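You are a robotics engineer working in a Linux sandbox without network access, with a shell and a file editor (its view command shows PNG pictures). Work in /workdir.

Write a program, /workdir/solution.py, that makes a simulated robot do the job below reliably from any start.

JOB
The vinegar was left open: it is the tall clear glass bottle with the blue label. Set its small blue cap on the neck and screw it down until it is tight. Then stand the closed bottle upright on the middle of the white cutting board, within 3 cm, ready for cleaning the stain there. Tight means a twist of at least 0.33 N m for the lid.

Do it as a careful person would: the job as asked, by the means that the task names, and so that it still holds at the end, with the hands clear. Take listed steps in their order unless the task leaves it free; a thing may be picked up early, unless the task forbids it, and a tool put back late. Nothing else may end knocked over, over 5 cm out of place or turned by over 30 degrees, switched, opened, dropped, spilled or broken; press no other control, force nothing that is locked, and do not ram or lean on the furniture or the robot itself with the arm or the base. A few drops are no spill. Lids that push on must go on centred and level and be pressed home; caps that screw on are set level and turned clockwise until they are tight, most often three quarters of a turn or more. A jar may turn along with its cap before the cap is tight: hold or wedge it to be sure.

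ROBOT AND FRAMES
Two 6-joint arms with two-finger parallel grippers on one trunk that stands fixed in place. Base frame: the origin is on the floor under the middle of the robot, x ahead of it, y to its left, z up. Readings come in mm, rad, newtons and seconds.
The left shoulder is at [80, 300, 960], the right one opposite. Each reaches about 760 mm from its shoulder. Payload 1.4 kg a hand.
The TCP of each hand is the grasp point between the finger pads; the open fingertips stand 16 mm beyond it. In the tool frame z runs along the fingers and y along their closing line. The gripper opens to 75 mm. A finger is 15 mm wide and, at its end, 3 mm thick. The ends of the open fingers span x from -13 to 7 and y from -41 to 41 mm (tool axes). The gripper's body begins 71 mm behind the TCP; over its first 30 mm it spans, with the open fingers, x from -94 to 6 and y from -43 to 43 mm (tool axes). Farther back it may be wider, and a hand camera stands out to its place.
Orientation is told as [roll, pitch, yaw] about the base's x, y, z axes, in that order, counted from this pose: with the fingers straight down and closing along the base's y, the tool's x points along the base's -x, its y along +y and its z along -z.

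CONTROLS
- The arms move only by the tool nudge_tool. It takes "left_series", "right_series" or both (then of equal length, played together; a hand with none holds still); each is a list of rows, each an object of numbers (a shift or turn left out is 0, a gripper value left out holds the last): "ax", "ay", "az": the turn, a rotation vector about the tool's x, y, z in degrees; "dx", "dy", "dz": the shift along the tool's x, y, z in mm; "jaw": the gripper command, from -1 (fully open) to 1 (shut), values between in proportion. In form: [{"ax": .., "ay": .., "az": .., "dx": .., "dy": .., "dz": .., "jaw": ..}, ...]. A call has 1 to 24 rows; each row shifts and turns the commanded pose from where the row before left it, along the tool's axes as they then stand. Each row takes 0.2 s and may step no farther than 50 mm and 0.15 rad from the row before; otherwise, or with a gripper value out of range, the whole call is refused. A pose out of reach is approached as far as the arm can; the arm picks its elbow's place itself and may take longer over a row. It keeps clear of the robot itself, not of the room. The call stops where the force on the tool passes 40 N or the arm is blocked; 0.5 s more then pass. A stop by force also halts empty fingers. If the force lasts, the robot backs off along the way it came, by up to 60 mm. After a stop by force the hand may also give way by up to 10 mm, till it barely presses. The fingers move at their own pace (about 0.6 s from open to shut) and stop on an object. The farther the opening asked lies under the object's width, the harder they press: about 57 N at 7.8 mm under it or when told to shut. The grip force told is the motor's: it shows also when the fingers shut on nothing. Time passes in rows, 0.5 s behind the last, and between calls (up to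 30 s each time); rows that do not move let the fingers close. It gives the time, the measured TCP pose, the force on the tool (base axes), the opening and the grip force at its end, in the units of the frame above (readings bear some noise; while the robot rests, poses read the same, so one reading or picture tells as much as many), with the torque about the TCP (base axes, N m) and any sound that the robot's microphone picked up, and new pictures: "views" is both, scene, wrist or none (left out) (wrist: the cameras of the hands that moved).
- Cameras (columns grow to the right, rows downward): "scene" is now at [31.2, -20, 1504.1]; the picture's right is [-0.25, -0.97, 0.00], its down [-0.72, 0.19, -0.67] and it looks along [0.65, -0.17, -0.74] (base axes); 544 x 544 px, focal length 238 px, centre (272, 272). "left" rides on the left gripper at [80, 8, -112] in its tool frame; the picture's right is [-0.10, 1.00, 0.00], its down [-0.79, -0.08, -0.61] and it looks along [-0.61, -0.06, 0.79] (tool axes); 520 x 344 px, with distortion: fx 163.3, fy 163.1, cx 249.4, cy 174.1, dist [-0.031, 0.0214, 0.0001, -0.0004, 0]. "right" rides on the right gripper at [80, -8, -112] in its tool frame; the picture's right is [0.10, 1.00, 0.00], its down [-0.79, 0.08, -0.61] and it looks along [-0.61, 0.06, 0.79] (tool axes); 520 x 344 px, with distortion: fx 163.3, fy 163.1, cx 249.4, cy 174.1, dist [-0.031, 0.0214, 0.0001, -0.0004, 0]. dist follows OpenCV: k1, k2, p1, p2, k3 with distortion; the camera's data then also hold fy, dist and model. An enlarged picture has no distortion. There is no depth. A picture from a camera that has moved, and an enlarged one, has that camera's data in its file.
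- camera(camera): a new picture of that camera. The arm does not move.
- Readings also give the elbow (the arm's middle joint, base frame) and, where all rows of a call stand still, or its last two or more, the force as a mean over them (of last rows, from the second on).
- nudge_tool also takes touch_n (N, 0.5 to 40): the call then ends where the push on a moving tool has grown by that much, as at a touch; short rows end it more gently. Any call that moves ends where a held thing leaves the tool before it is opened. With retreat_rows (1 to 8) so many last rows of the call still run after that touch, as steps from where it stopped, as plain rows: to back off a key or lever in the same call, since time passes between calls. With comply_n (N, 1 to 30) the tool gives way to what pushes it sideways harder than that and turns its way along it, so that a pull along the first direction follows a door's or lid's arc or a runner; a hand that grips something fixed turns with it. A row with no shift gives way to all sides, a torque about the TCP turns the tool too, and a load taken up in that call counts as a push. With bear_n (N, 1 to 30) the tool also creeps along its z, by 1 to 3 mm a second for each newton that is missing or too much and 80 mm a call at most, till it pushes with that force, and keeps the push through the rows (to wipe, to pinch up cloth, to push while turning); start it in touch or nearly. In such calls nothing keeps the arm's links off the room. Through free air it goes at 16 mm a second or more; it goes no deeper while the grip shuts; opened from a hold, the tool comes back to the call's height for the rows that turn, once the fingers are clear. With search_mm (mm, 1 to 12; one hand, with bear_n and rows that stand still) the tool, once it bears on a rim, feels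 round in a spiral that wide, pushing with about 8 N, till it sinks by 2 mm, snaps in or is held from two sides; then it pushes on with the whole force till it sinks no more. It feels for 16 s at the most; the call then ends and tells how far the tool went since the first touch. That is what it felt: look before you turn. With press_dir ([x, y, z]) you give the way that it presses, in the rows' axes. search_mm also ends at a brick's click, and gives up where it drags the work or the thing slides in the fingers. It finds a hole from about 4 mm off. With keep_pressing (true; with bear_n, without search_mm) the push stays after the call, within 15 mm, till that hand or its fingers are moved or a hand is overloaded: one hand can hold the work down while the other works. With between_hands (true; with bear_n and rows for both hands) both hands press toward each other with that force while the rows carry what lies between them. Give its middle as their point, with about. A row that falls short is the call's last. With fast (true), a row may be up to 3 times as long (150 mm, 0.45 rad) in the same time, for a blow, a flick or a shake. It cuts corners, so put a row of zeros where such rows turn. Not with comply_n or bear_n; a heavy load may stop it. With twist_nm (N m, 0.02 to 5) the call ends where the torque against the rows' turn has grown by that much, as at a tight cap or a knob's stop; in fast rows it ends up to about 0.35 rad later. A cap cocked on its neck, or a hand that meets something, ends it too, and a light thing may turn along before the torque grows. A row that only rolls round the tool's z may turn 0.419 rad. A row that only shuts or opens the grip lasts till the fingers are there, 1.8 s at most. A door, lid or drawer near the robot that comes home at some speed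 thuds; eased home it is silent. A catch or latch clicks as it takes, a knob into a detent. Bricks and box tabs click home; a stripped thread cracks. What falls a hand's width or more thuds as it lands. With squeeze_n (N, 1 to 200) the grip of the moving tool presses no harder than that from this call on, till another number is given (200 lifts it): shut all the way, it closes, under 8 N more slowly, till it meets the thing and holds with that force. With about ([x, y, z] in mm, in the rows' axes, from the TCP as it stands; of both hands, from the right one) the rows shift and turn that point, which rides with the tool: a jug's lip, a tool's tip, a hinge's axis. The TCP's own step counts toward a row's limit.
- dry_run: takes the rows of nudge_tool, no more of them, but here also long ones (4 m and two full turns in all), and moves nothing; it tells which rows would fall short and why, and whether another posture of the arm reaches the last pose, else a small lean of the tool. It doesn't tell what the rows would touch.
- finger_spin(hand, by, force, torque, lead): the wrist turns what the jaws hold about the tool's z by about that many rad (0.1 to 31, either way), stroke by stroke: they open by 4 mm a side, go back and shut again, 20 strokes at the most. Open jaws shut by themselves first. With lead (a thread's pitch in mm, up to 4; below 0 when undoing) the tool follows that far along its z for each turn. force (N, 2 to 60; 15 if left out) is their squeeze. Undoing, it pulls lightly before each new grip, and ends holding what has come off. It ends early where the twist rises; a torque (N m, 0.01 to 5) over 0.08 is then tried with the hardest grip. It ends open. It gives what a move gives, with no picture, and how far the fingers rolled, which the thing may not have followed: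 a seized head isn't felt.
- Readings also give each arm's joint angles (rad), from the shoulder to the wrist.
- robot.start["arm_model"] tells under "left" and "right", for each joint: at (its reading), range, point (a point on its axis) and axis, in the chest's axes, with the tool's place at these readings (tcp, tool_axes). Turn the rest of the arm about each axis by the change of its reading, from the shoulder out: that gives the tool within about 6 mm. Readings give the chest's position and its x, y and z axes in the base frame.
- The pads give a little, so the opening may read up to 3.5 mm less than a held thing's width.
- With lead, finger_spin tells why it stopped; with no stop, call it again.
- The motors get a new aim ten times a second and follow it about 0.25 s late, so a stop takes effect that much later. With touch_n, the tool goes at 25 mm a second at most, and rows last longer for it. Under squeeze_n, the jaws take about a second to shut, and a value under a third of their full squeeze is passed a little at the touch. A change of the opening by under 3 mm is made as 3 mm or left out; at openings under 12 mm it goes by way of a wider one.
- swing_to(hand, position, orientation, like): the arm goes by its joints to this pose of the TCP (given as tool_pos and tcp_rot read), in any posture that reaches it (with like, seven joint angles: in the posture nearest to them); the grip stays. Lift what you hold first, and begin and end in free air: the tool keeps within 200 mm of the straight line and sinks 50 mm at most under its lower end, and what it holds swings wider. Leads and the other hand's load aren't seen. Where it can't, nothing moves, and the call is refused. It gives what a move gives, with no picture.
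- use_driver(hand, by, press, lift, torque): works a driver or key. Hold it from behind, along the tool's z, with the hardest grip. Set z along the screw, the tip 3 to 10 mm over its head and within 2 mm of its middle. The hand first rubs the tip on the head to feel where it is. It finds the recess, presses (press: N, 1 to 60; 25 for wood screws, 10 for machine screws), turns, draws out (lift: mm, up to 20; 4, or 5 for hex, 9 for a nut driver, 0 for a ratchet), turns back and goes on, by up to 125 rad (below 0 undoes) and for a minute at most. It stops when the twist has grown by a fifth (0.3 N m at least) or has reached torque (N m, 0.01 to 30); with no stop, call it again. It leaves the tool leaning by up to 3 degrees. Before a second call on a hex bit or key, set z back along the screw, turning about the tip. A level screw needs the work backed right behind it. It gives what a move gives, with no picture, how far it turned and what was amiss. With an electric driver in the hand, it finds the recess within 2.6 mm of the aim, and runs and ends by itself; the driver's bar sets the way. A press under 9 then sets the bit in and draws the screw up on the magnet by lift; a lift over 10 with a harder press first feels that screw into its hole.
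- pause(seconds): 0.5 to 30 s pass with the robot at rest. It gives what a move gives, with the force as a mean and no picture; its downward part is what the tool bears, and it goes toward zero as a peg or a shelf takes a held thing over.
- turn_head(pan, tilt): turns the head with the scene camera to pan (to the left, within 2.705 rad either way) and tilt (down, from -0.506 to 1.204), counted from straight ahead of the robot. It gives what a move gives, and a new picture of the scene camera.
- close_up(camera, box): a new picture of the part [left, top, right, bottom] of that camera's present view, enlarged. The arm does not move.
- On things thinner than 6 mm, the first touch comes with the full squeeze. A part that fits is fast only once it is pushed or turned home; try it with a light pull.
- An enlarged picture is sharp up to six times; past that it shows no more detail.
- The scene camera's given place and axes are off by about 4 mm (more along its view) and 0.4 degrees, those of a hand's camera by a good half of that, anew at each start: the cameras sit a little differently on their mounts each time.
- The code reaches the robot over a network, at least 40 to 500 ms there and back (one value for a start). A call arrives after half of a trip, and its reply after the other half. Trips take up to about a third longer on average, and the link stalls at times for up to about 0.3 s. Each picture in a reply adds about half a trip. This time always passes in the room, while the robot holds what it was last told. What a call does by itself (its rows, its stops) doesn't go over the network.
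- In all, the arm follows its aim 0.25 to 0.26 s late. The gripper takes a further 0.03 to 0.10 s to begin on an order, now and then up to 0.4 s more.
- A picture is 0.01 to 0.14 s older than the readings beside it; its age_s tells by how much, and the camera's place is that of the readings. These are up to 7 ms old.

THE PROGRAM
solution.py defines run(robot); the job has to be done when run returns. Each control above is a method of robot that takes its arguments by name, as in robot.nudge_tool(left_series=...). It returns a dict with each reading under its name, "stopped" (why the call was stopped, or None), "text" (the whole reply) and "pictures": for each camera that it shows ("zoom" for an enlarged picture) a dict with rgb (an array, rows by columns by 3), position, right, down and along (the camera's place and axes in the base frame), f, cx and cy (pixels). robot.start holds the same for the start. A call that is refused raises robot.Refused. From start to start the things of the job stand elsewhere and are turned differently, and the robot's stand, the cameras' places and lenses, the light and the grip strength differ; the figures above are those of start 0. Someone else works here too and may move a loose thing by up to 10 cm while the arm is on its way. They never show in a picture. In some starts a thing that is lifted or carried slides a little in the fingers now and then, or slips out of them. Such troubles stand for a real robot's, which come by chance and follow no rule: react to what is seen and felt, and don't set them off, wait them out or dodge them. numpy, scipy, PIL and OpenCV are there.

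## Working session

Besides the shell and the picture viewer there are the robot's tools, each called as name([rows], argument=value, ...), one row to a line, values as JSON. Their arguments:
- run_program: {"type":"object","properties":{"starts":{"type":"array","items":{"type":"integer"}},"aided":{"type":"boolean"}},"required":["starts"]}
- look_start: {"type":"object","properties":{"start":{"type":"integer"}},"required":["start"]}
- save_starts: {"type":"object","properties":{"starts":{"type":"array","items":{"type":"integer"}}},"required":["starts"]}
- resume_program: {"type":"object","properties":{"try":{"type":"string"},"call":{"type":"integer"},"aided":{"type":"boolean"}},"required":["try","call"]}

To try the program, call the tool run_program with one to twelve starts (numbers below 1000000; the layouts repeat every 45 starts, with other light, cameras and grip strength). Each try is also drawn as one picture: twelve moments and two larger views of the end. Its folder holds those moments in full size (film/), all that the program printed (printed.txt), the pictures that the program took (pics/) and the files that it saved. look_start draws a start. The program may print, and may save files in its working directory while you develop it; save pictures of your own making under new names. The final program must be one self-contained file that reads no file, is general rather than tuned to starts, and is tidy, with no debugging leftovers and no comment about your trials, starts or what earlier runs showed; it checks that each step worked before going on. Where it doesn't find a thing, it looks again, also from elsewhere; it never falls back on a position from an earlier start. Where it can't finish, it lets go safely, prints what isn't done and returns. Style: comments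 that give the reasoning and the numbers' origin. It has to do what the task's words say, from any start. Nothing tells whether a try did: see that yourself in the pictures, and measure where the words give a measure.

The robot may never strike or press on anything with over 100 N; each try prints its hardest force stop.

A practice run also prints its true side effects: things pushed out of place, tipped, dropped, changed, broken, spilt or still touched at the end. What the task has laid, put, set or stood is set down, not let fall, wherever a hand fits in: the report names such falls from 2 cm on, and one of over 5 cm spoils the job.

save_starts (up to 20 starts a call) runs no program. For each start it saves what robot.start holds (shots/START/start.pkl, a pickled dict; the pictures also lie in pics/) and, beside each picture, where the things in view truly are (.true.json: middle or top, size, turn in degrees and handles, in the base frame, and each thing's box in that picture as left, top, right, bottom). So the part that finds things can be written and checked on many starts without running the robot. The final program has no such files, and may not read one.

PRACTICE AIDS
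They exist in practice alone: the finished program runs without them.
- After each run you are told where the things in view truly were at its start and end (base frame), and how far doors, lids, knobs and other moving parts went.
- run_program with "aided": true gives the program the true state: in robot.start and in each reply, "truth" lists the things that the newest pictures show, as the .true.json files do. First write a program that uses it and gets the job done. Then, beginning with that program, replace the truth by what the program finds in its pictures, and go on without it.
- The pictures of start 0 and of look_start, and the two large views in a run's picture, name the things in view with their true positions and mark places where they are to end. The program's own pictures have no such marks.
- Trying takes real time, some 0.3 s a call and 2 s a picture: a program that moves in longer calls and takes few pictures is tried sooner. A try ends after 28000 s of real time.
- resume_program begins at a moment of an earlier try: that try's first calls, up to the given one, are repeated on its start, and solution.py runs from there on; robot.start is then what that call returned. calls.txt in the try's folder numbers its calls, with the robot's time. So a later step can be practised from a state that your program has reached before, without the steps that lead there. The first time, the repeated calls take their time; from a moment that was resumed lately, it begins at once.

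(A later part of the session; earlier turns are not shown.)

```bash
cd /workdir && ls && cat lg.sh && W=220 ./lg.sh 035_start46
```

```text
arm0.py
cal1.py
cal2.py
cam.py
devlib.py
dv.py
e1.py
e2.py
e2r.py
e3r.py
ev.sh
ev2.sh
fits.py
g1.py
jl.py
jl2.py
jl3.py
kin.py
lg.sh
manh.py
mk.py
mont.py
moved.py
ov.py
pics
plan.py
reach.py
reach2.py
runs
sc.py
sc2.py
scq.py
scv.py
shots
solution.py
src
src_old
src_v29
src_v33
start0
t1.py
t2.py
tab.py
tw.py
vis.py
x4.py
x5.py
x6.py
x7.py
x8.py
xm.py
#!/bin/bash
# compact log
cut -c1-${W:-200} runs/$1/log.txt | grep -v -E "^(left_|right_|chest|head|right j|left j|stops|  (cap|bottle|board) score)" | sed "s/('pla.*//"
cal left [ 0.58 -6.13  3.22] [-0.17 -0.3  -0.3  -5.49  0.66  3.01] mid -1.10 0.37
2 2s l [359. 300. 969.] h-0 l15 e [-0.7 -0.2 -0.8] a [-0.1 -0.1 -0. ] ld 0.0 Fz -0.7 Tz 0.01 o 75.0   
3 6s l [ 400.  240. 1021.] h-20 l70 e [-0.4 -0.3  1.1] a [-0.  -0.3 -0.2] ld 0.0 Fz 2.3 Tz 0.02 o 75.0   
cal left [-0.41  0.17  0.52] [-0.12 -0.3  -0.3  -5.47  0.85  3.34] mid -1.00 0.73
5 10s l [320. 400. 978.] h10 l35 e [-0.5 -0.3 -2.3] a [-0.1  0.4 -0.3] ld 0.0 Fz -2.2 Tz 0.06 o 75.0   
cal left [-0.06  0.05  0.47] [-0.17 -0.3  -0.3  -5.46  0.9   3.43] mid -1.10 0.76
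cal right [-1.24 -4.23 -1.65] [-0.09 -0.21 -0.21 -3.79  1.19  1.56] mid 0.25 0.83
8 12s r [ 358. -300.  970.] h0 l15 e [-1.5 -0.4  0.1] a [ 0.  -0.2  0.2] ld 0.0 Fz 2.0 Tz -0.07 o 75.0   
9 16s r [ 400. -240. 1021.] h20 l70 e [-0.5 -0.5  0.9] a [-0.2 -0.3  0.1] ld 0.0 Fz 1.8 Tz -0.01 o 75.0   
cal right [ 0.08  0.28 -0.12] [-0.05 -0.2  -0.2  -3.69  1.25  1.67] mid 0.20 0.88
11 20s r [ 269. -501.  977.] h-9 l35 e [-1.3 -0.6 -3.1] a [ 0.6  0.2 -0.1] ld 0.0 Fz -2.8 Tz -0.04 o 75.0   
cal right [0.37 0.01 0.49] [ 0.06 -0.2  -0.2  -3.6   1.15  1.67] mid -0.05 0.51
  ring_shape score 0.45
  cap_shape score 0.75
SURVEY edge 460.0 board [ 588.84 -189.31] ring [ 540.5   36.  1066. ] capped False cap [566.  182.5 858.8]
   TRUE survey ('con', [546.0, 32.0, 966.0], -79.0, 0) ('lid', [570.0, 180.0, 859.0], -90.0, 0)
== CK close call 16
17 30s r [517. -97. 985.] h80 l70 e [-0.4 -0.2 -3.3] a [-0.3  0.2  0.1] ld 0.0 Fz -1.3 Tz -0.01 o 75.0   
cal right [-0.2   0.42 -0.31] [ 0.08 -0.19 -0.19 -3.54  1.26  1.76] mid -0.65 0.86
  fit 0 ring [ 563.88   33.73 1066.04] [23.38 -2.27  0.04] [0. 0.] 0.64 [1. 1. 1. 1.]
20 33s r [525. -43. 989.] h80 l70 e [-1.8 -0.   0.6] a [-0.1  0.1  0.2] ld 0.0 Fz -0.4 Tz 0.06 o 75.0   
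21 35s r [527. -43. 986.] h80 l70 e [ 0.7 -0.1 -1.9] a [-0.1  0.2 -0. ] ld -0.0 Fz -2.5 Tz 0.01 o 75.0   
  fit 1 ring [ 541.23   33.57 1065.71] [ 0.73 -2.43 -0.29] [0. 0.] 0.71 [1. 1. 1. 1.]
24 37s r [531. -21. 937.] h80 l70 e [ 0.9 -0.  -1.4] a [0.  0.4 0.2] ld -0.0 Fz 1.6 Tz 0.09 o 75.0   
25 40s r [540.  37. 939.] h80 l70 e [-0.8 -0.8  1.4] a [0.2 0.2 0. ] ld -0.0 Fz 1.0 Tz 0.07 o 75.0   
grip right 64.2 51.7 [540.4  37.7 939.9] 
27 43s r [541.  36. 940.] h80 l70 e [ 0.5 -1.2 -0.1] a [-0.  0. -0.] ld -0.0 Fz -0.2 Tz -0.04 o 64.2   
   TRUE took bottle ('con', [547.0, 32.0, 967.0], -79.0, 0) ('lid', [570.0, 180.0, 859.0], -90.0, 0) 
== CK pick call 28
29 47s l [433. 182. 973.] h0 l65 e [-0.6 -0.6 -1.8] a [ 0.3  0.3 -0.1] ld 0.0 Fz 0.9 Tz -0.03 o 52.0   
cal left [ 0.25 -0.06  1.33] [-0.29 -0.3  -0.3  -5.45  0.98  3.43] mid -0.95 0.54
31 49s l [520. 182. 955.] h0 l65 e [-3.9 -0.5 -4.7] a [0.2 0.4 0.2] ld 0.0 Fz 0.3 Tz 0.04 o 52.0   
  fit 2 cap [600.38 182.22 864.55] [34.38 -0.28  5.75] [0. 0.] 0.75 [1. 1. 1. 1.]
34 51s l [557. 182. 915.] h-0 l65 e [-1.6 -0.8 -4.7] a [ 0.1  0.3 -0.2] ld 0.0 Fz 0.1 Tz 0.08 o 52.0   
35 53s l [559. 182. 919.] h0 l65 e [ 0.1 -0.  -0.8] a [ 0.1 -0.   0. ] ld 0.2 Fz -2.2 Tz -0.04 o 52.0   
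  fit 3 cap [565.2  183.25 859.05] [-0.8   0.75  0.25] [0. 0.] 0.78 [1. 1. 1. 1.]
38 56s l [563. 182. 885.] h0 l65 e [-0.7 -0.5  0.2] a [-0.  -0.1  0. ] ld 0.2 Fz 3.0 Tz 0.0 o 52.0   
39 58s l [563. 183. 864.] h0 l65 e [-1.4  0.3 -1.4] a [0.  0.1 0. ] ld 0.2 Fz 2.2 Tz 0.05 o 52.0   
grip left 30.7 30.5 [562.4 182.8 863.6] 
41 61s l [557. 182. 895.] h-0 l65 e [-1.7 -0.4 -0.2] a [ 0.  -0.1 -0.1] ld 0.2 Fz -3.0 Tz -0.02 o 30.7   
   TRUE picked ('con', [547.0, 32.0, 967.0], -79.0, 0) ('lid', [565.0, 181.0, 890.0], -90.0, 0) 
  span 80 15 -55
43 64s l [ 513.  181. 1116.] h-0 l65 e [ 0.4 -1.1 -0.6] a [ 0.1 -0.  -0.3] ld 0.2 Fz -2.3 Tz -0.03 o 30.7   
44 66s l [ 519.   36. 1122.] h-8 l73 e [-2.2 -2.3 -0.2] a [ 0.1 -0.2 -0.1] ld 0.2 Fz -0.8 Tz -0.05 o 30.7   
cal left [ 0.43 -0.08 -0.06] [-0.41 -0.29 -0.29 -5.42  0.92  3.26] mid -1.00 0.71
  fit 4 ring [ 543.68   34.32 1066.86] [ 3.18 -1.68  0.86] [0. 0.] 0.75 [1.   1.   0.86 1.  ]
47 69s l [ 533.   36. 1106.] h-8 l73 e [ 0.6 -1.4 -0.4] a [-0.2 -0.  -0.2] ld 0.2 Fz -1.2 Tz 0.01 o 30.7   
  fit 5 held_cap [ 537.34   34.24 1101.48] [ 0.22 -0.94 -0.63] [-8.68  1.43] 0.51 [1.   1.   1.   0.33]
  held [ 3.38 -0.89  5.81] [-0.9   0.   -0.44]
  fit 6 ring [ 541.27   38.3  1066.1 ] [0.77 2.3  0.1 ] [0. 0.] 0.74 [1. 1. 1. 1.]
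51 72s l [ 532.   36. 1108.] h-8 l72 e [-0.4 -2.   2.5] a [-0.3 -0.3 -0.2] ld 0.2 Fz -1.3 Tz 0.0 o 30.7   
52 74s l [ 532.   39. 1103.] h-8 l72 e [-0.   0.5 -2.6] a [0.2 0.1 0.2] ld 0.1 Fz 0.5 Tz 0.03 o 30.7   
   TRUE above ('con', [547.0, 32.0, 967.0], -79.0, 0) ('lid', [545.0, 33.0, 1098.0], -98.0, 7) 
54 76s l [ 532.   37. 1096.] h-8 l72 e [-0.7 -0.9  0.3] a [ 0.2 -0.  -0.2] ld 0.1 Fz 1.0 Tz 0.03 o 30.7   
55 79s l [ 535.   37. 1087.] h-8 l71 e [-4.3 -0.2 -6.5] a [ 1.3  1.3 -0.2] ld 0.1 Fz -1.2 Tz 0.04 o 30.7   
56 82s l [ 536.   37. 1086.] h-8 l64 e [-0.5 -0.6 -0.9] a [ 0.3 -0.   0.1] ld 0.1 Fz 1.2 Tz 0.02 o 30.6   
  fit 7 seated_cap [ 541.18   35.05 1080.3 ] [ 1.14 -0.38 -0.27] [-0.25 -0.28] 0.76 [1.   1.   1.   0.83]
  held [ 3.11 -1.11  6.99] [-0.9   0.   -0.44]
  fit 8 ring [ 540.56   35.34 1065.27] [ 0.1  -0.48 -0.51] [0. 0.] 0.79 [1. 1. 1. 1.]
  seated? 15.0 0.4
   TRUE seated ('con', [547.0, 32.0, 967.0], -80.0, 0) ('lid', [548.0, 32.0, 1081.0], -98.0, 0) 
== CK seated call 60
61 85s l [ 536.   38. 1086.] h-18 l64 e [-0.4 -0.1 -0.4] a [ 0.3 -0.2  0.2] ld 0.1 Fz 3.8 Tz 0.03 o 30.7   
  twist -18 0.04
62 87s l [ 536.   38. 1086.] h-28 l64 e [-0.7 -0.6 -0.5] a [ 0.3 -0.2  0.1] ld 0.1 Fz 0.3 Tz 0.0 o 30.7   
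  twist -28 0.01
63 88s l [ 537.   38. 1085.] h-38 l64 e [-0.4 -0.7 -0.7] a [ 0.4  0.  -0.4] ld 0.1 Fz -1.1 Tz 0.07 o 30.7   
  twist -38 0.01
64 90s l [ 537.   38. 1086.] h-48 l64 e [-0.4 -0.8 -0.6] a [ 0.5 -0.   0.1] ld 0.1 Fz 0.7 Tz 0.13 o 30.7   
  twist -48 0.04
65 92s l [ 538.   38. 1085.] h-55 l64 e [-0.4 -0.5 -0.8] a [ 0.4 -0.1 -0.1] ld 0.1 Fz -1.5 Tz 0.12 o 30.7   
  twist -55 0.06
66 93s l [ 537.   35. 1086.] h-55 l64 e [-1.2 -2.4  0.8] a [-0.2 -0.2 -0.3] ld 0.1 Fz -2.0 Tz -0.08 o 30.6   
open left 47.7 [ 536.6   35.8 1086.1] 
   TRUE stroke ('con', [547.0, 32.0, 967.0], -80.0, 0) ('lid', [548.0, 32.0, 1080.0], -145.0, 0) 
69 98s l [ 540.   32. 1090.] h14 l65 e [ 0.  -1.7  5.4] a [-0.6 -0.6 -0.2] ld 0.1 Fz 1.6 Tz -0.06 o 47.7 el 0.70  
  fit 9 screwed_cap [ 541.46   34.95 1080.91] [0.96 0.69 0.61] [0. 0.] 0.73 [1. 1. 1.]
72 101s l [ 540.   35. 1079.] h15 l64 e [-0.5  0.6 -5.9] a [ 0.7  1.  -0.1] ld 0.1 Fz -2.2 Tz 0.02 o 47.7 el 0.70  
73 102s l [ 542.   34. 1085.] h15 l65 e [ 1.5 -0.9 -0.1] a [-0.1 -0.3  0.1] ld 0.3 Fz -0.3 Tz 0.0 o 47.7 el 0.70  
grip left 30.6 27.9 [ 540.8   36.5 1085.6] 
75 106s l [ 540.   38. 1084.] h6 l65 e [-0.4  1.1 -1.2] a [ 0.  -0.1  0.5] ld 0.3 Fz 2.3 Tz 0.08 o 30.6   
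  twist 5 0.05
76 107s l [ 540.   37. 1084.] h-5 l65 e [-0.8 -0.2 -1.6] a [-0.  -0.2  0.1] ld 0.3 Fz 0.2 Tz 0.06 o 30.6   
  twist -5 0.07
77 109s l [ 540.   37. 1084.] h-15 l65 e [-0.2 -0.5 -2. ] a [-0.   0.   0.2] ld 0.3 Fz 0.2 Tz 0.09 o 30.6   
  twist -15 0.07
78 110s l [ 540.   36. 1084.] h-25 l65 e [-0.4 -0.6 -1.8] a [-0.2 -0.2  0.2] ld 0.3 Fz 3.2 Tz 0.06 o 30.6   
  twist -25 0.06
79 112s l [ 540.   36. 1084.] h-35 l65 e [-0.1 -0.8 -1.9] a [0.1 0.3 0.2] ld 0.3 Fz 0.2 Tz 0.12 o 30.6   
  twist -35 0.09
80 114s l [ 539.   35. 1084.] h-44 l65 e [-0.4 -0.8 -1.9] a [0.2 0.  0.5] ld 0.3 Fz 0.1 Tz 0.09 o 30.6   
  twist -45 0.07
81 115s l [ 539.   35. 1084.] h-55 l65 e [-0.4 -0.6 -2. ] a [0.3 0.2 0.1] ld 0.3 Fz 1.4 Tz 0.12 o 30.6   
  twist -55 0.10
82 117s l [ 538.   33. 1085.] h-55 l65 e [-0.9 -1.9  1.1] a [-0.2 -0.2 -0.2] ld 0.3 Fz 0.4 Tz -0.06 o 30.6   
open left 48.5 [ 538.4   33.4 1085.2] 
   TRUE stroke ('con', [547.0, 32.0, 967.0], -80.0, 0) ('lid', [547.0, 32.0, 1079.0], 145.0, 0) 
85 122s l [ 540.   35. 1089.] h15 l65 e [ 1.2 -0.9  4.3] a [-0.3 -0.5 -0. ] ld 0.3 Fz -3.4 Tz -0.05 o 48.5 el 0.70  
  fit 10 screwed_cap [ 539.72   35.03 1079.93] [-0.48 -0.86 -0.98] [0. 0.] 0.77 [1. 1. 1.]
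88 124s l [ 539.   35. 1085.] h15 l65 e [0.7 0.3 0.6] a [-0.3 -0.2 -0.1] ld 0.3 Fz 1.6 Tz -0.02 o 48.5 el 0.74  
grip left 30.4 28.2 [ 539.4   34.9 1084. ] 
90 127s l [ 540.   37. 1083.] h6 l65 e [ 0.5  2.  -1. ] a [-0.1 -0.3  0.7] ld 0.3 Fz 4.3 Tz 0.09 o 30.4   
  twist 5 0.03
91 129s l [ 540.   37. 1083.] h-5 l65 e [ 0.3  0.7 -1.3] a [-0.2 -0.3  0.4] ld 0.3 Fz 2.3 Tz 0.03 o 30.4   
  twist -5 0.03
92 131s l [ 540.   36. 1083.] h-15 l65 e [-0.2 -0.3 -1.3] a [-0.4 -0.2  0.5] ld 0.3 Fz 4.6 Tz 0.12 o 30.4   
  twist -15 0.10
93 132s l [ 540.   36. 1083.] h-25 l65 e [-0.2 -0.2 -1.4] a [-0.3  0.1  0.4] ld 0.3 Fz 1.3 Tz 0.07 o 30.4   
  twist -25 0.04
94 134s l [ 540.   36. 1082.] h-35 l65 e [-0.3 -0.4 -1.8] a [-0.2  0.2  0. ] ld 0.3 Fz 0.9 Tz 0.16 o 30.4   
  twist -35 0.11
95 135s l [ 540.   35. 1082.] h-45 l65 e [-0.1 -1.  -2. ] a [ 0.   0.6 -0.1] ld 0.3 Fz -0.3 Tz 0.13 o 30.4   
  twist -45 0.04
96 137s l [ 539.   35. 1082.] h-55 l65 e [-0.6 -0.4 -1.5] a [0.1 0.4 0.5] ld 0.3 Fz 2.7 Tz 0.13 o 30.4   
  twist -55 0.12
97 139s l [ 538.   34. 1083.] h-55 l65 e [-0.8 -1.8  0.7] a [-0.2  0.  -0.2] ld 0.3 Fz 0.1 Tz 0.0 o 30.4   
open left 48.3 [ 538.3   33.7 1083.2] 
   TRUE stroke ('con', [547.0, 33.0, 967.0], -80.0, 0) ('lid', [547.0, 33.0, 1078.0], 75.0, 0) 
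100 143s l [ 538.   35. 1086.] h15 l65 e [-0.2  0.2  2. ] a [-0.2 -0.4 -0.2] ld 0.3 Fz -3.3 Tz -0.11 o 48.3   
  fit 11 screwed_cap [ 540.08   35.12 1079.05] [ 0.51 -0.   -0.88] [0. 0.] 0.75 [1. 1. 1.]
103 146s l [ 538.   35. 1083.] h15 l65 e [-0.8  0.1 -0.1] a [-0.2 -0.2  0.1] ld 0.3 Fz -6.3 Tz -0.11 o 48.3   
grip left 30.7 28.8 [ 538.7   36.2 1083.1] 
105 149s l [ 539.   37. 1082.] h5 l65 e [-0.   1.1 -0.8] a [ 0.2 -0.4  0.2] ld 0.3 Fz 2.3 Tz 0.11 o 30.7   
  twist 5 0.08
106 151s l [ 539.   38. 1082.] h-5 l65 e [ 0.2  0.5 -1. ] a [ 0.1 -0.4  0.2] ld 0.3 Fz 3.9 Tz 0.07 o 30.7   
  twist -5 0.02
107 152s l [ 539.   37. 1082.] h-15 l65 e [ 0.1 -0.7 -1.2] a [ 0.3 -0.1  0. ] ld 0.3 Fz 4.0 Tz 0.04 o 30.7   
  twist -15 0.04
108 154s l [ 539.   37. 1082.] h-25 l65 e [-0.1 -0.5 -1.1] a [ 0.3 -0.2  0.3] ld 0.3 Fz 3.2 Tz 0.06 o 30.7   
  twist -25 0.04
109 156s l [ 539.   37. 1082.] h-35 l65 e [ 0.  -0.7 -1.4] a [ 0.5 -0.3 -0.2] ld 0.3 Fz -0.1 Tz 0.12 o 30.7   
  twist -35 0.08
110 157s l [ 539.   36. 1081.] h-45 l65 e [ 0.  -1.  -1.7] a [ 0.6 -0.1  0.2] ld 0.3 Fz -0.2 Tz 0.24 o 30.7   
  twist -45 0.12
111 159s l [ 540.   36. 1082.] h-54 l65 e [ 1.1 -0.5 -1.2] a [ 0.4 -0.   1.1] ld 0.3 Fz 0.0 Tz 0.38 o 30.7   
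  twist -55 0.30
112 160s l [ 540.   35. 1083.] h-54 l65 e [-0.5 -0.9  0.7] a [-0.1 -0.2 -0. ] ld 0.3 Fz -0.6 Tz 0.05 o 30.7   
open left 47.7 [ 539.6   35.3 1080.5] 
   TRUE stroke ('con', [548.0, 33.0, 967.0], -81.0, 1) ('lid', [549.0, 33.0, 1078.0], 6.0, 1) 
115 165s l [ 539.   36. 1088.] h15 l65 e [-0.3 -0.2  4.6] a [ 0.  -0.3 -0. ] ld 0.3 Fz 4.4 Tz -0.03 o 47.7 el 0.73  
  fit 12 screwed_cap [ 541.49   35.49 1078.59] [ 1.35 -0.53 -0.45] [0. 0.] 0.76 [1. 1. 1.]
118 168s l [ 542.   35. 1082.] h15 l65 e [ 1.4 -0.2 -0.7] a [-0.1 -0.4  0.1] ld 0.3 Fz 1.3 Tz 0.02 o 47.7 el 0.75  
grip left 30.6 27.9 [ 540.9   36.4 1079.2] 
120 171s l [ 542.   39. 1078.] h6 l66 e [ 0.6  2.2 -1.3] a [-0.5 -0.8  1.6] ld 0.3 Fz -0.2 Tz 0.39 o 30.2   
  twist 5 0.35
grip left 30.1 50.6 [ 541.5   38.5 1078.1] 
122 173s r [541.  38. 940.] h80 l70 e [-1.1  1.6 -0.3] a [-0.2 -0.1  0.1] ld -0.0 Fz 2.8 Tz -0.38 o 64.0   
123 174s l [ 541.   37. 1078.] h3 l65 e [-0.4 -0.9 -0.9] a [-0.7 -0.3  0.9] ld 0.3 Fz 3.9 Tz 0.59 o 30.1   
  twist 2 0.51
124 175s r [541.  37. 939.] h80 l70 e [-0.6  0.7 -0.6] a [-0.2 -0.1  0.2] ld -0.0 Fz 1.6 Tz -0.51 o 63.8   
125 176s l [ 540.   34. 1078.] h0 l65 e [-1.5 -3.1 -1.4] a [-0.7 -0.3  0.3] ld 0.3 Fz 0.2 Tz 0.67 o 30.1   
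  twist 0 0.65
126 177s l [ 541.   34. 1079.] h1 l65 e [-0.  -3.4 -0.6] a [-0.5  0.2 -0.2] ld 0.3 Fz -0.6 Tz 0.13 o 30.1   
127 178s r [542.  36. 941.] h80 l70 e [ 0.4 -0.5  0.5] a [ 0.1 -0.2 -0. ] ld -0.0 Fz -0.1 Tz -0.22 o 63.7   
128 179s l [ 540.   34. 1079.] h1 l65 e [-1.1 -3.2  0.1] a [-0.6  0.2 -0.5] ld 0.3 Fz 0.1 Tz -0.21 o 30.1   
129 180s r [541.  36. 940.] h80 l70 e [-0.7 -0.1  0.1] a [ 0.  -0.   0.4] ld -0.0 Fz -2.3 Tz 0.15 o 63.7   
130 182s l [ 540.   33. 1079.] h1 l65 e [-0.1 -0.2 -0.2] a [-0.1  0.  -0.1] ld 0.3 Fz -0.8 Tz -0.12 o 30.1   
open left 48.0 [ 539.6   33.4 1079. ] 
   TRUE stroke ('con', [547.0, 32.0, 967.0], -81.0, 1) ('lid', [547.0, 30.0, 1078.0], -3.0, 1) 
  fit 13 cap [ 539.14   32.97 1077.79] [-2.08 -3.75 -0.81] [ 0.76 -0.29] 0.77 [1. 1. 1. 1.]
  fit 14 ring [ 538.07   33.11 1065.98] [-1.08  0.33 -0.2 ] [0. 0.] 0.69 [1.   1.   0.93 1.  ]
  closed? 11.8 0.8
open left 75.0 [ 539.6   33.3 1079.2] 
137 188s l [ 470.   31. 1087.] h1 l65 e [ 0.5 -0.6 -0.1] a [-0.3 -0.2 -0.3] ld 0.3 Fz 1.1 Tz -0.04 o 75.0   
138 190s l [ 401.   30. 1089.] h1 l65 e [ 1.2 -0.4  2.2] a [-0.5 -0.3 -0.2] ld 0.3 Fz 1.5 Tz -0.08 o 75.0   
139 194s l [320. 401. 980.] h10 l35 e [ 0.2  1.4 -0.2] a [ 0.2  0.1 -0.1] ld 0.3 Fz 0.3 Tz 0.09 o 75.0   
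open right 74.7 [541.1  36.5 940.2] 
141 198s r [530. -33. 946.] h80 l69 e [ 1.  -0.2 -2.6] a [-0.5  0.4 -0.3] ld -0.0 Fz 0.2 Tz -0.06 o 74.7   
142 200s r [ 519. -101.  988.] h80 l70 e [ 2.1 -0.  -2. ] a [-0.2 -0.  -0.1] ld -0.0 Fz -1.6 Tz -0.07 o 74.7   
143 205s r [ 269. -500.  979.] h-9 l35 e [-1.   0.1 -1.4] a [ 0.7  0.3 -0.1] ld -0.0 Fz -1.7 Tz -0.01 o 74.7   
  ring_shape score 0.29
  closed_top_shape score 0.54
SURVEY edge 460.0 board [ 588.84 -189.31] ring [ 542.    37.5 1066. ] capped True cap None
   TRUE survey ('con', [546.0, 33.0, 966.0], -81.0, 0) ('lid', [546.0, 33.0, 1078.0], -3.0, 0)
== CK deliver call 147
148 214s r [446. -56. 986.] h45 l70 e [-0.2  1.9 -2.3] a [-0.2  0.5  0.3] ld -0.0 Fz -0.4 Tz 0.01 o 74.7   
cal right [-0.48 -0.37 -0.14] [-0.07 -0.19 -0.19 -3.5   1.24  1.56] mid -0.25 0.94
  fit 15 screwed_cap [ 541.42   37.63 1076.71] [-0.58  0.13 -0.69] [0. 0.] 0.85 [1. 1. 1.]
151 217s r [487. -19. 987.] h46 l70 e [ 1.1  0.2 -1.1] a [0.  0.3 0.5] ld -0.0 Fz -0.7 Tz 0.02 o 74.7   
  fit 16 screwed_cap [ 541.82   36.53 1077.56] [-0.18 -0.97  0.16] [0. 0.] 0.79 [1. 1. 1.]
154 220s r [502.  -4. 938.] h45 l70 e [ 0.7 -0.6 -0.1] a [0.1 0.2 0.1] ld -0.0 Fz 1.3 Tz 0.0 o 74.7   
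155 222s r [543.  39. 939.] h45 l70 e [0.  0.5 0.6] a [-0.   0.1 -0. ] ld -0.0 Fz 0.1 Tz 0.06 o 74.7   
grip right 64.6 52.2 [543.6  39.7 938.6] 
157 225s r [544.  39. 939.] h45 l70 e [ 0.1 -0.2  0.2] a [-0. -0. -0.] ld -0.0 Fz 0.2 Tz 0.05 o 64.6   
   TRUE took bottle ('con', [546.0, 33.0, 966.0], -81.0, 0) ('lid', [546.0, 33.0, 1078.0], -3.0, 0) 
159 227s r [543.  39. 942.] h45 l69 e [ -0.7  -0.7 -11.5] a [-0.3  1.  -0.1] ld 5.9 Fz -11.9 Tz 0.06 o 64.6   
160 228s r [548.  42. 974.] h45 l72 e [ 3.8  2.6 20.5] a [ 1.3 -2.3  0.2] ld 6.6 Fz -7.8 Tz 0.01 o 61.0   
161 229s r [545.  40. 966.] h45 l71 e [ 1.5  1.  12.1] a [ 0.7 -1.4  0.1] ld 5.8 Fz 1.2 Tz -0.03 o 60.6   
162 230s r [545.  41. 966.] h45 l72 e [ 1.4  1.4 12. ] a [ 1.  -1.5  0.1] ld 5.1 Fz -0.2 Tz 0.02 o 60.6   
163 231s r [546.  40. 966.] h45 l72 e [ 2.3  0.8 12. ] a [ 0.9 -1.5 -0.1] ld 4.5 Fz 0.7 Tz -0.01 o 60.6   
164 232s r [545.  41. 965.] h45 l72 e [ 1.3  1.7 11.6] a [ 0.9 -1.5  0.1] ld 3.8 Fz 2.2 Tz -0.05 o 60.6   
165 233s r [546.  40. 965.] h45 l72 e [ 2.4  0.4 11.7] a [ 1.  -1.6  0.1] ld 3.2 Fz -0.9 Tz 0.0 o 60.6   
166 234s r [545.  41. 965.] h45 l72 e [ 1.6  1.5 11.6] a [ 0.9 -1.6  0.1] ld 2.6 Fz 1.2 Tz 0.0 o 60.6   
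SETBACK the bottle does not follow the hand
   TRUE setback ('con', [529.0, 17.0, 969.0], -87.0, 9) ('lid', [542.0, 29.0, 1078.0], -9.0, 9) 
== CK setback call 167
168 235s r [547.  41. 965.] h45 l71 e [1.3 0.2 1.3] a [ 0.3 -0.6  0.1] ld 1.5 Fz -1.5 Tz 0.02 o 60.6   
169 236s r [547.  41. 965.] h45 l71 e [1.2 0.3 1.6] a [ 0.4 -0.5 -0.2] ld 1.0 Fz -3.8 Tz 0.05 o 60.6   
170 237s r [546.  41. 964.] h45 l70 e [ 1.  -0.1  1.1] a [ 0.1 -0.4  0. ] ld 0.5 Fz -2.2 Tz -0.06 o 60.6   
171 238s r [546.  40. 965.] h45 l70 e [ 1.  -0.7  1.2] a [ 0.1 -0.3  0. ] ld -0.0 Fz 0.4 Tz -0.02 o 60.6   
172 240s r [546.  41. 964.] h45 l70 e [-0.   0.3 -0.1] a [-0.  -0.1 -0.2] ld -0.0 Fz -0.1 Tz 0.04 o 60.6   
   TRUE set down ('con', [530.0, 17.0, 969.0], -86.0, 9) ('lid', [544.0, 29.0, 1078.0], -9.0, 9) 
open left 75.0 [320.8 402.7 980.7] 
175 243s l [320. 401. 982.] h10 l36 e [0.1 0.8 2.5] a [ 0.2 -0.6  0.1] ld 0.3 Fz 1.3 Tz -0.04 o 75.0   
open right 74.6 [546.4  40.6 964.6] 
177 246s r [496.  -8. 971.] h45 l70 e [-0.4  0.7 -1.7] a [-0.3  0.2 -0.2] ld -0.0 Fz -0.5 Tz -0.01 o 74.6   
178 248s r [449. -60. 990.] h45 l70 e [ 1.7 -1.3  0. ] a [-0.1 -0.2 -0.1] ld -0.0 Fz -0.8 Tz -0.06 o 74.6   
179 253s r [ 270. -500.  978.] h-9 l35 e [-0.5 -0.1 -1.7] a [0.4 0.3 0.2] ld -0.0 Fz -1.8 Tz 0.02 o 74.6   
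  ring_shape score 0.26
  closed_top_shape score 0.48
SURVEY edge 460.0 board [ 588.84 -189.31] ring [ 512.    9. 1066.] capped True cap None
   TRUE survey ('con', [516.0, 4.0, 966.0], -87.0, 0) ('lid', [516.0, 4.0, 1078.0], -8.0, 0)
== CK deliver call 183
184 262s r [414. -84. 985.] h45 l70 e [-1.9  1.6 -3.3] a [-0.1  0.4  0.2] ld -0.0 Fz -1.0 Tz 0.05 o 74.6   
cal right [-0.31 -0.07 -0.19] [-0.16 -0.19 -0.19 -3.46  1.24  1.45] mid -0.75 0.94
  fit 17 screwed_cap [ 512.39    9.83 1077.32] [ 0.39  0.83 -0.08] [0. 0.] 0.86 [1. 1. 1.]
187 265s r [453. -47. 984.] h45 l70 e [-1.7 -0.  -4.4] a [-0.1  0.5  0.2] ld -0.0 Fz -0.9 Tz 0.1 o 74.6   
188 266s r [455. -47. 989.] h44 l70 e [ 0.7 -0.4  1. ] a [-0.   0.  -0.3] ld 0.1 Fz -0.5 Tz 0.03 o 74.6   
  fit 18 screwed_cap [ 511.77    7.75 1077.79] [-0.23 -1.25  0.39] [0. 0.] 0.78 [1. 1. 1.]
191 269s r [469. -31. 937.] h44 l70 e [-1.5  0.5 -0.9] a [ 0.   0.  -0.1] ld 0.1 Fz 3.0 Tz 0.07 o 74.6   
192 271s r [471. -32. 936.] h44 l70 e [ 0.4 -0.8 -2.4] a [-0.3  0.3  0. ] ld 0.2 Fz 0.2 Tz -0.05 o 74.6   
193 273s r [514.  11. 938.] h45 l70 e [0.7 0.2 0.3] a [-0.2 -0.1  0.3] ld 0.2 Fz 0.6 Tz 0.06 o 74.6   
grip right 63.7 52.1 [513.9  11.  938.4] 
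195 276s r [514.  11. 939.] h44 l70 e [ 0.3 -0.4  0.1] a [-0.  -0.  -0.1] ld 0.2 Fz 0.0 Tz 0.02 o 63.7   
   TRUE took bottle ('con', [516.0, 4.0, 966.0], -87.0, 0) ('lid', [516.0, 4.0, 1078.0], -8.0, 0) 
197 278s r [511.   9. 943.] h45 l68 e [ -3.   -1.5 -11. ] a [-0.5  1.6  0.1] ld 6.1 Fz -12.6 Tz 0.06 o 63.7   
198 278s r [514.  11. 953.] h44 l70 e [ 0.1  0.3 -0.2] a [-0.1  0.1  0.1] ld 6.8 Fz -11.4 Tz 0.04 o 63.7   
199 280s r [513.   9. 971.] h44 l69 e [-1.4 -1.8 -2.1] a [-0.3  0.5 -0.1] ld 6.8 Fz -10.6 Tz 0.03 o 63.7   
   TRUE lifted ('con', [515.0, 2.0, 996.0], -87.0, 1) ('lid', [516.0, 4.0, 1107.0], -9.0, 1) 
201 281s r [531. -17. 989.] h41 l74 e [ 6.3  1.  15. ] a [ 1.7 -3.4 -0.1] ld 6.9 Fz -5.8 Tz -0.08 o 65.3   
STOP time_s: 281.7
stopped (right hand): the held thing left the tool; the commanded pose is now the measured one
SETBACK stopped (right hand): the held thing left the tool; the commanded pose is now the measured one
   TRUE setback ('con', [527.0, -22.0, 977.0], -98.0, 2) ('lid', [527.0, -18.0, 1088.0], -19.0, 2) 
== CK setback call 203
open right 75.0 [ 533.4   -9.1 1036.3] 
205 284s r [ 532.   -7. 1036.] h42 l81 e [-1.7  2.5 -0.1] a [0.1 0.1 0.6] ld 0.2 Fz 0.5 Tz 0.04 o 75.0   
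   TRUE set down ('con', [517.0, -11.0, 974.0], -98.0, 8) ('lid', [509.0, 3.0, 1084.0], -19.0, 8) 
open left 75.0 [319.7 399.8 982. ] 
208 287s l [320. 401. 978.] h10 l34 e [-0.   0.7 -1.8] a [-0.3  0.5 -0.1] ld 0.3 Fz -1.8 Tz 0.04 o 75.0   
open right 75.0 [ 532.    -7.  1035.9] 
210 291s r [ 475.  -47. 1043.] h44 l81 e [-5.3  6.8 -1.2] a [0.4 0.4 1.8] ld 0.2 Fz -0.3 Tz -0.04 o 75.0   
211 293s r [ 427. -100. 1045.] h42 l81 e [-1.3  0.4  1. ] a [ 0.3 -0.1  0. ] ld 0.2 Fz 1.1 Tz -0.01 o 75.0   
212 297s r [ 270. -500.  978.] h-10 l35 e [-0.3 -0.1 -2. ] a [0.2 0.3 0.1] ld 0.2 Fz -3.6 Tz -0.05 o 75.0   ['heard: crash, thud, thud']
  ring_shape score 0.05
  closed_top_shape score 0.03
  ring_shape score 0.04
  closed_top_shape score 0.04
219 306s l [ 389.  333. 1118.] h-30 l50 e [ 0.6  3.3 -1.8] a [ 0.   0.3 -0.2] ld 0.3 Fz -3.8 Tz 0.06 o 75.0   
cal left [-0.01 -0.13  0.07] [-0.45 -0.3  -0.3  -5.44  0.9   3.23] mid -0.95 0.56
223 310s l [320. 401. 983.] h10 l35 e [0.4 0.8 3.2] a [ 0.1 -0.5 -0.3] ld 0.3 Fz 1.7 Tz -0.05 o 75.0   
  ring_shape score 0.03
  closed_top_shape score 0.02
224 314s r [ 388. -301. 1118.] h15 l49 e [-0.3 -1.  -2.4] a [ 0.3  0.7 -0.2] ld 0.2 Fz -4.6 Tz 0.1 o 75.0   
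cal right [ 0.45 -0.18  0.28] [-0.14 -0.19 -0.19 -3.48  1.19  1.49] mid 0.40 0.64
228 318s r [ 272. -501.  977.] h-10 l35 e [ 1.8 -1.  -3. ] a [0.4 0.4 0.1] ld 0.2 Fz 1.1 Tz -0.06 o 75.0   
  ring_shape score 0.02
  closed_top_shape score 0.00
SETBACK the bottle is not to be seen
   TRUE setback ('con', [8325.0, -30050.0, -59926.0], -30.0, 51)
== CK setback call 229
open left 75.0 [320.  400.5 982.6] 
231 321s l [320. 401. 976.] h9 l34 e [ 0.3  0.6 -4.1] a [-0.4  0.7 -0.1] ld 0.3 Fz -0.7 Tz -0.02 o 75.0   
open right 75.0 [ 271.7 -501.   976.8] 
233 324s r [ 269. -498.  981.] h-10 l35 e [-0.8  2.2  1.1] a [0.1 0.  0. ] ld 0.2 Fz 0.5 Tz 0.01 o 75.0   
  ring_shape score 0.06
  closed_top_shape score 0.03
  ring_shape score 0.04
  closed_top_shape score 0.04
240 333s l [ 389.  330. 1120.] h-30 l50 e [ 0.7 -0.  -0.1] a [-0.2  0.3  0. ] ld 0.3 Fz -4.3 Tz 0.03 o 75.0   
cal left [-0.35 -0.19 -0.12] [-0.49 -0.3  -0.3  -5.45  0.82  3.22] mid -0.90 0.54
244 337s l [319. 400. 981.] h10 l35 e [-1.4 -0.4  1.3] a [ 0.1 -0.1 -0.2] ld 0.3 Fz 2.6 Tz -0.07 o 75.0   
  ring_shape score 0.04
  closed_top_shape score 0.02
245 340s r [ 387. -299. 1116.] h15 l49 e [-0.5  0.5 -3.7] a [ 0.   0.8 -0.1] ld 0.2 Fz -3.2 Tz 0.11 o 75.0   
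cal right [ 0.29 -0.37  0.08] [-0.12 -0.19 -0.19 -3.54  1.16  1.53] mid 0.10 0.64
249 345s r [ 270. -499.  976.] h-10 l35 e [ 0.2  1.  -3.6] a [ 0.4  0.3 -0.1] ld 0.2 Fz 0.1 Tz -0.03 o 75.0   
  ring_shape score 0.02
  closed_top_shape score 0.00
SETBACK the bottle is not to be seen
   TRUE setback ('con', [8325.0, -30050.0, -59926.0], -30.0, 51)
== CK setback call 250
open left 75.0 [318.2 399.7 981. ] 
252 348s l [321. 400. 979.] h9 l35 e [ 1.2  0.1 -0.7] a [-0.2  0.4 -0.3] ld 0.3 Fz -2.0 Tz -0.03 o 75.0   
open right 75.0 [ 270.2 -499.1  976.3] 
254 351s r [ 270. -499.  982.] h-10 l35 e [0.3 0.9 1.9] a [-0.3 -0.4 -0.2] ld 0.2 Fz 0.0 Tz -0.11 o 75.0   
  ring_shape score 0.06
  closed_top_shape score 0.03
  ring_shape score 0.04
  closed_top_shape score 0.03
261 360s l [ 389.  331. 1118.] h-31 l50 e [ 1.4  0.7 -2.2] a [-0.3  0.3 -0.2] ld 0.3 Fz -3.8 Tz 0.04 o 75.0   
cal left [-0.01  0.24  0.09] [-0.46 -0.3  -0.3  -5.42  0.85  3.26] mid -1.00 0.58
265 364s l [320. 401. 982.] h9 l35 e [-0.1  1.2  1.8] a [-0.1 -0.1 -0.4] ld 0.3 Fz 2.3 Tz -0.03 o 75.0   
  ring_shape score 0.03
  closed_top_shape score 0.02
266 367s r [ 388. -300. 1119.] h15 l49 e [ 0.3  0.4 -0.7] a [-0.1  0.6 -0.1] ld 0.2 Fz -4.5 Tz 0.01 o 75.0   
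cal right [ 0.33 -0.22  0.27] [-0.1  -0.19 -0.19 -3.57  1.13  1.56] mid -0.10 0.64
270 372s r [ 270. -498.  976.] h-9 l35 e [-0.   1.8 -4.1] a [0.5 0.4 0.2] ld 0.2 Fz 0.5 Tz -0.05 o 75.0   
  ring_shape score 0.02
  closed_top_shape score 0.00
SETBACK the bottle is not to be seen
   TRUE setback ('con', [8325.0, -30050.0, -59926.0], -30.0, 51)
== CK setback call 271
open left 75.0 [319.5 401.4 981.4] 
273 375s l [320. 401. 981.] h10 l35 e [-0.1  1.1  0.8] a [ 0.1 -0.1 -0.2] ld 0.3 Fz 2.5 Tz -0.01 o 75.0   
open right 75.0 [ 269.6 -499.2  975.7] 
275 378s r [ 271. -500.  984.] h-10 l35 e [1.  0.1 4.3] a [-0.3 -0.4 -0.1] ld 0.2 Fz 1.2 Tz 0.09 o 75.0   
  ring_shape score 0.05
  closed_top_shape score 0.03
  ring_shape score 0.04
  closed_top_shape score 0.04
282 387s l [ 391.  331. 1116.] h-31 l50 e [ 0.6  1.4 -3.7] a [-0.3  0.5 -0.2] ld 0.3 Fz -5.0 Tz 0.04 o 75.0   
cal left [-0.08  0.02  0.  ] [-0.46 -0.3  -0.3  -5.42  0.84  3.27] mid -0.75 0.55
286 391s l [319. 401. 982.] h10 l35 e [-1.2  1.1  1.9] a [ 0.2 -0.4  0. ] ld 0.3 Fz 2.7 Tz -0.05 o 75.0   
  ring_shape score 0.03
  closed_top_shape score 0.02
287 394s r [ 391. -299. 1118.] h15 l49 e [ 0.7  1.  -1.7] a [-0.1  0.8 -0. ] ld 0.2 Fz -2.6 Tz 0.06 o 75.0   
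cal right [ 0.34 -0.26  0.24] [-0.07 -0.2  -0.2  -3.6   1.1   1.59] mid 0.15 0.63
291 399s r [ 270. -500.  977.] h-10 l35 e [-0.5 -0.3 -2.5] a [ 0.4  0.3 -0.3] ld 0.2 Fz 1.0 Tz -0.04 o 75.0   
  ring_shape score 0.02
  closed_top_shape score 0.00
SETBACK the bottle is not to be seen
   TRUE setback ('con', [8325.0, -30050.0, -59926.0], -30.0, 51)
== CK setback call 292
open left 75.0 [318.5 401.1 981.4] 
294 402s l [320. 400. 977.] h9 l35 e [-0.1  0.1 -2.6] a [-0.3  0.4 -0.2] ld 0.3 Fz -1.9 Tz -0.01 o 75.0   
open right 75.0 [ 269.4 -500.3  977.2] 
296 405s r [ 271. -500.  981.] h-10 l35 e [1.2 0.1 0.7] a [-0.3 -0.2  0.1] ld 0.2 Fz -2.0 Tz 0.01 o 75.0   
  ring_shape score 0.06
  closed_top_shape score 0.03
  ring_shape score 0.03
  closed_top_shape score 0.04
303 414s l [ 389.  331. 1119.] h-31 l50 e [ 0.8  0.9 -1.4] a [-0.4  0.5 -0.1] ld 0.3 Fz -4.1 Tz 0.06 o 75.0   
cal left [ 0.14  0.03 -0.03] [-0.45 -0.3  -0.3  -5.42  0.86  3.26] mid -1.00 0.58
307 418s l [319. 400. 982.] h9 l35 e [-0.7  0.4  2.3] a [-0.1 -0.3 -0.3] ld 0.3 Fz 1.9 Tz -0.04 o 75.0   
  ring_shape score 0.03
  closed_top_shape score 0.03
308 422s r [ 387. -301. 1117.] h15 l49 e [-0.7 -0.7 -2.9] a [ 0.   0.8 -0.1] ld 0.2 Fz -2.3 Tz -0.04 o 75.0   
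cal right [-0.01 -0.   -0.01] [-0.07 -0.2  -0.2  -3.6   1.1   1.59] mid 0.00 0.64
312 426s r [ 270. -501.  975.] h-10 l35 e [-0.5 -0.6 -4.7] a [ 0.4  0.3 -0.1] ld 0.2 Fz 0.6 Tz -0.04 o 75.0   
  ring_shape score 0.02
  closed_top_shape score 0.00
SETBACK the bottle is not to be seen
   TRUE setback ('con', [8325.0, -30050.0, -59926.0], -30.0, 51)
== CK setback call 313
open left 75.0 [318.9 400.8 982. ] 
315 429s l [321. 401. 980.] h10 l35 e [0.9 1.2 0.2] a [-0.1  0.1 -0.1] ld 0.3 Fz 0.7 Tz -0.09 o 75.0   
open right 75.0 [ 269.4 -500.7  975.1] 
317 432s r [ 270. -499.  981.] h-10 l35 e [0.2 0.9 1.4] a [-0.2 -0.2 -0.1] ld 0.2 Fz -1.5 Tz 0.0 o 75.0   
  ring_shape score 0.06
  closed_top_shape score 0.03
  ring_shape score 0.04
  closed_top_shape score 0.04
324 441s l [ 388.  334. 1117.] h-30 l50 e [ 0.4  3.7 -2.6] a [-0.3  0.4 -0.1] ld 0.3 Fz -5.1 Tz 0.05 o 75.0   
cal left [-0.32 -0.23 -0.05] [-0.48 -0.3  -0.3  -5.43  0.81  3.25] mid -0.90 0.56
328 445s l [319. 401. 983.] h10 l35 e [-0.6  0.8  2.5] a [ 0.1 -0.1 -0.3] ld 0.3 Fz 1.9 Tz -0.04 o 75.0   
  ring_shape score 0.04
  closed_top_shape score 0.02
329 449s r [ 387. -300. 1116.] h15 l49 e [-1.1  0.2 -4.2] a [ 0.2  0.8 -0. ] ld 0.2 Fz -1.5 Tz 0.0 o 75.0   
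cal right [ 0.08 -0.18  0.06] [-0.07 -0.2  -0.2  -3.62  1.09  1.6 ] mid -0.10 0.64
333 453s r [ 269. -500.  977.] h-9 l34 e [-0.9  0.5 -3. ] a [0.5 0.5 0.1] ld 0.2 Fz 2.1 Tz 0.03 o 75.0   
  ring_shape score 0.02
  closed_top_shape score 0.00
SETBACK the bottle is not to be seen
   TRUE setback ('con', [8325.0, -30050.0, -59926.0], -30.0, 51)
== CK setback call 334
open left 75.0 [319.2 400.8 982.2] 
336 456s l [319. 400. 977.] h9 l34 e [-1.4  0.5 -3.5] a [-0.3  0.6 -0.3] ld 0.3 Fz 1.5 Tz 0.02 o 75.0   
open right 75.0 [ 269.2 -500.   977.1] 
338 459s r [ 270. -499.  983.] h-11 l35 e [0.3 0.5 3.2] a [-0.3 -0.4 -0.2] ld 0.2 Fz -2.9 Tz -0.02 o 75.0   
```

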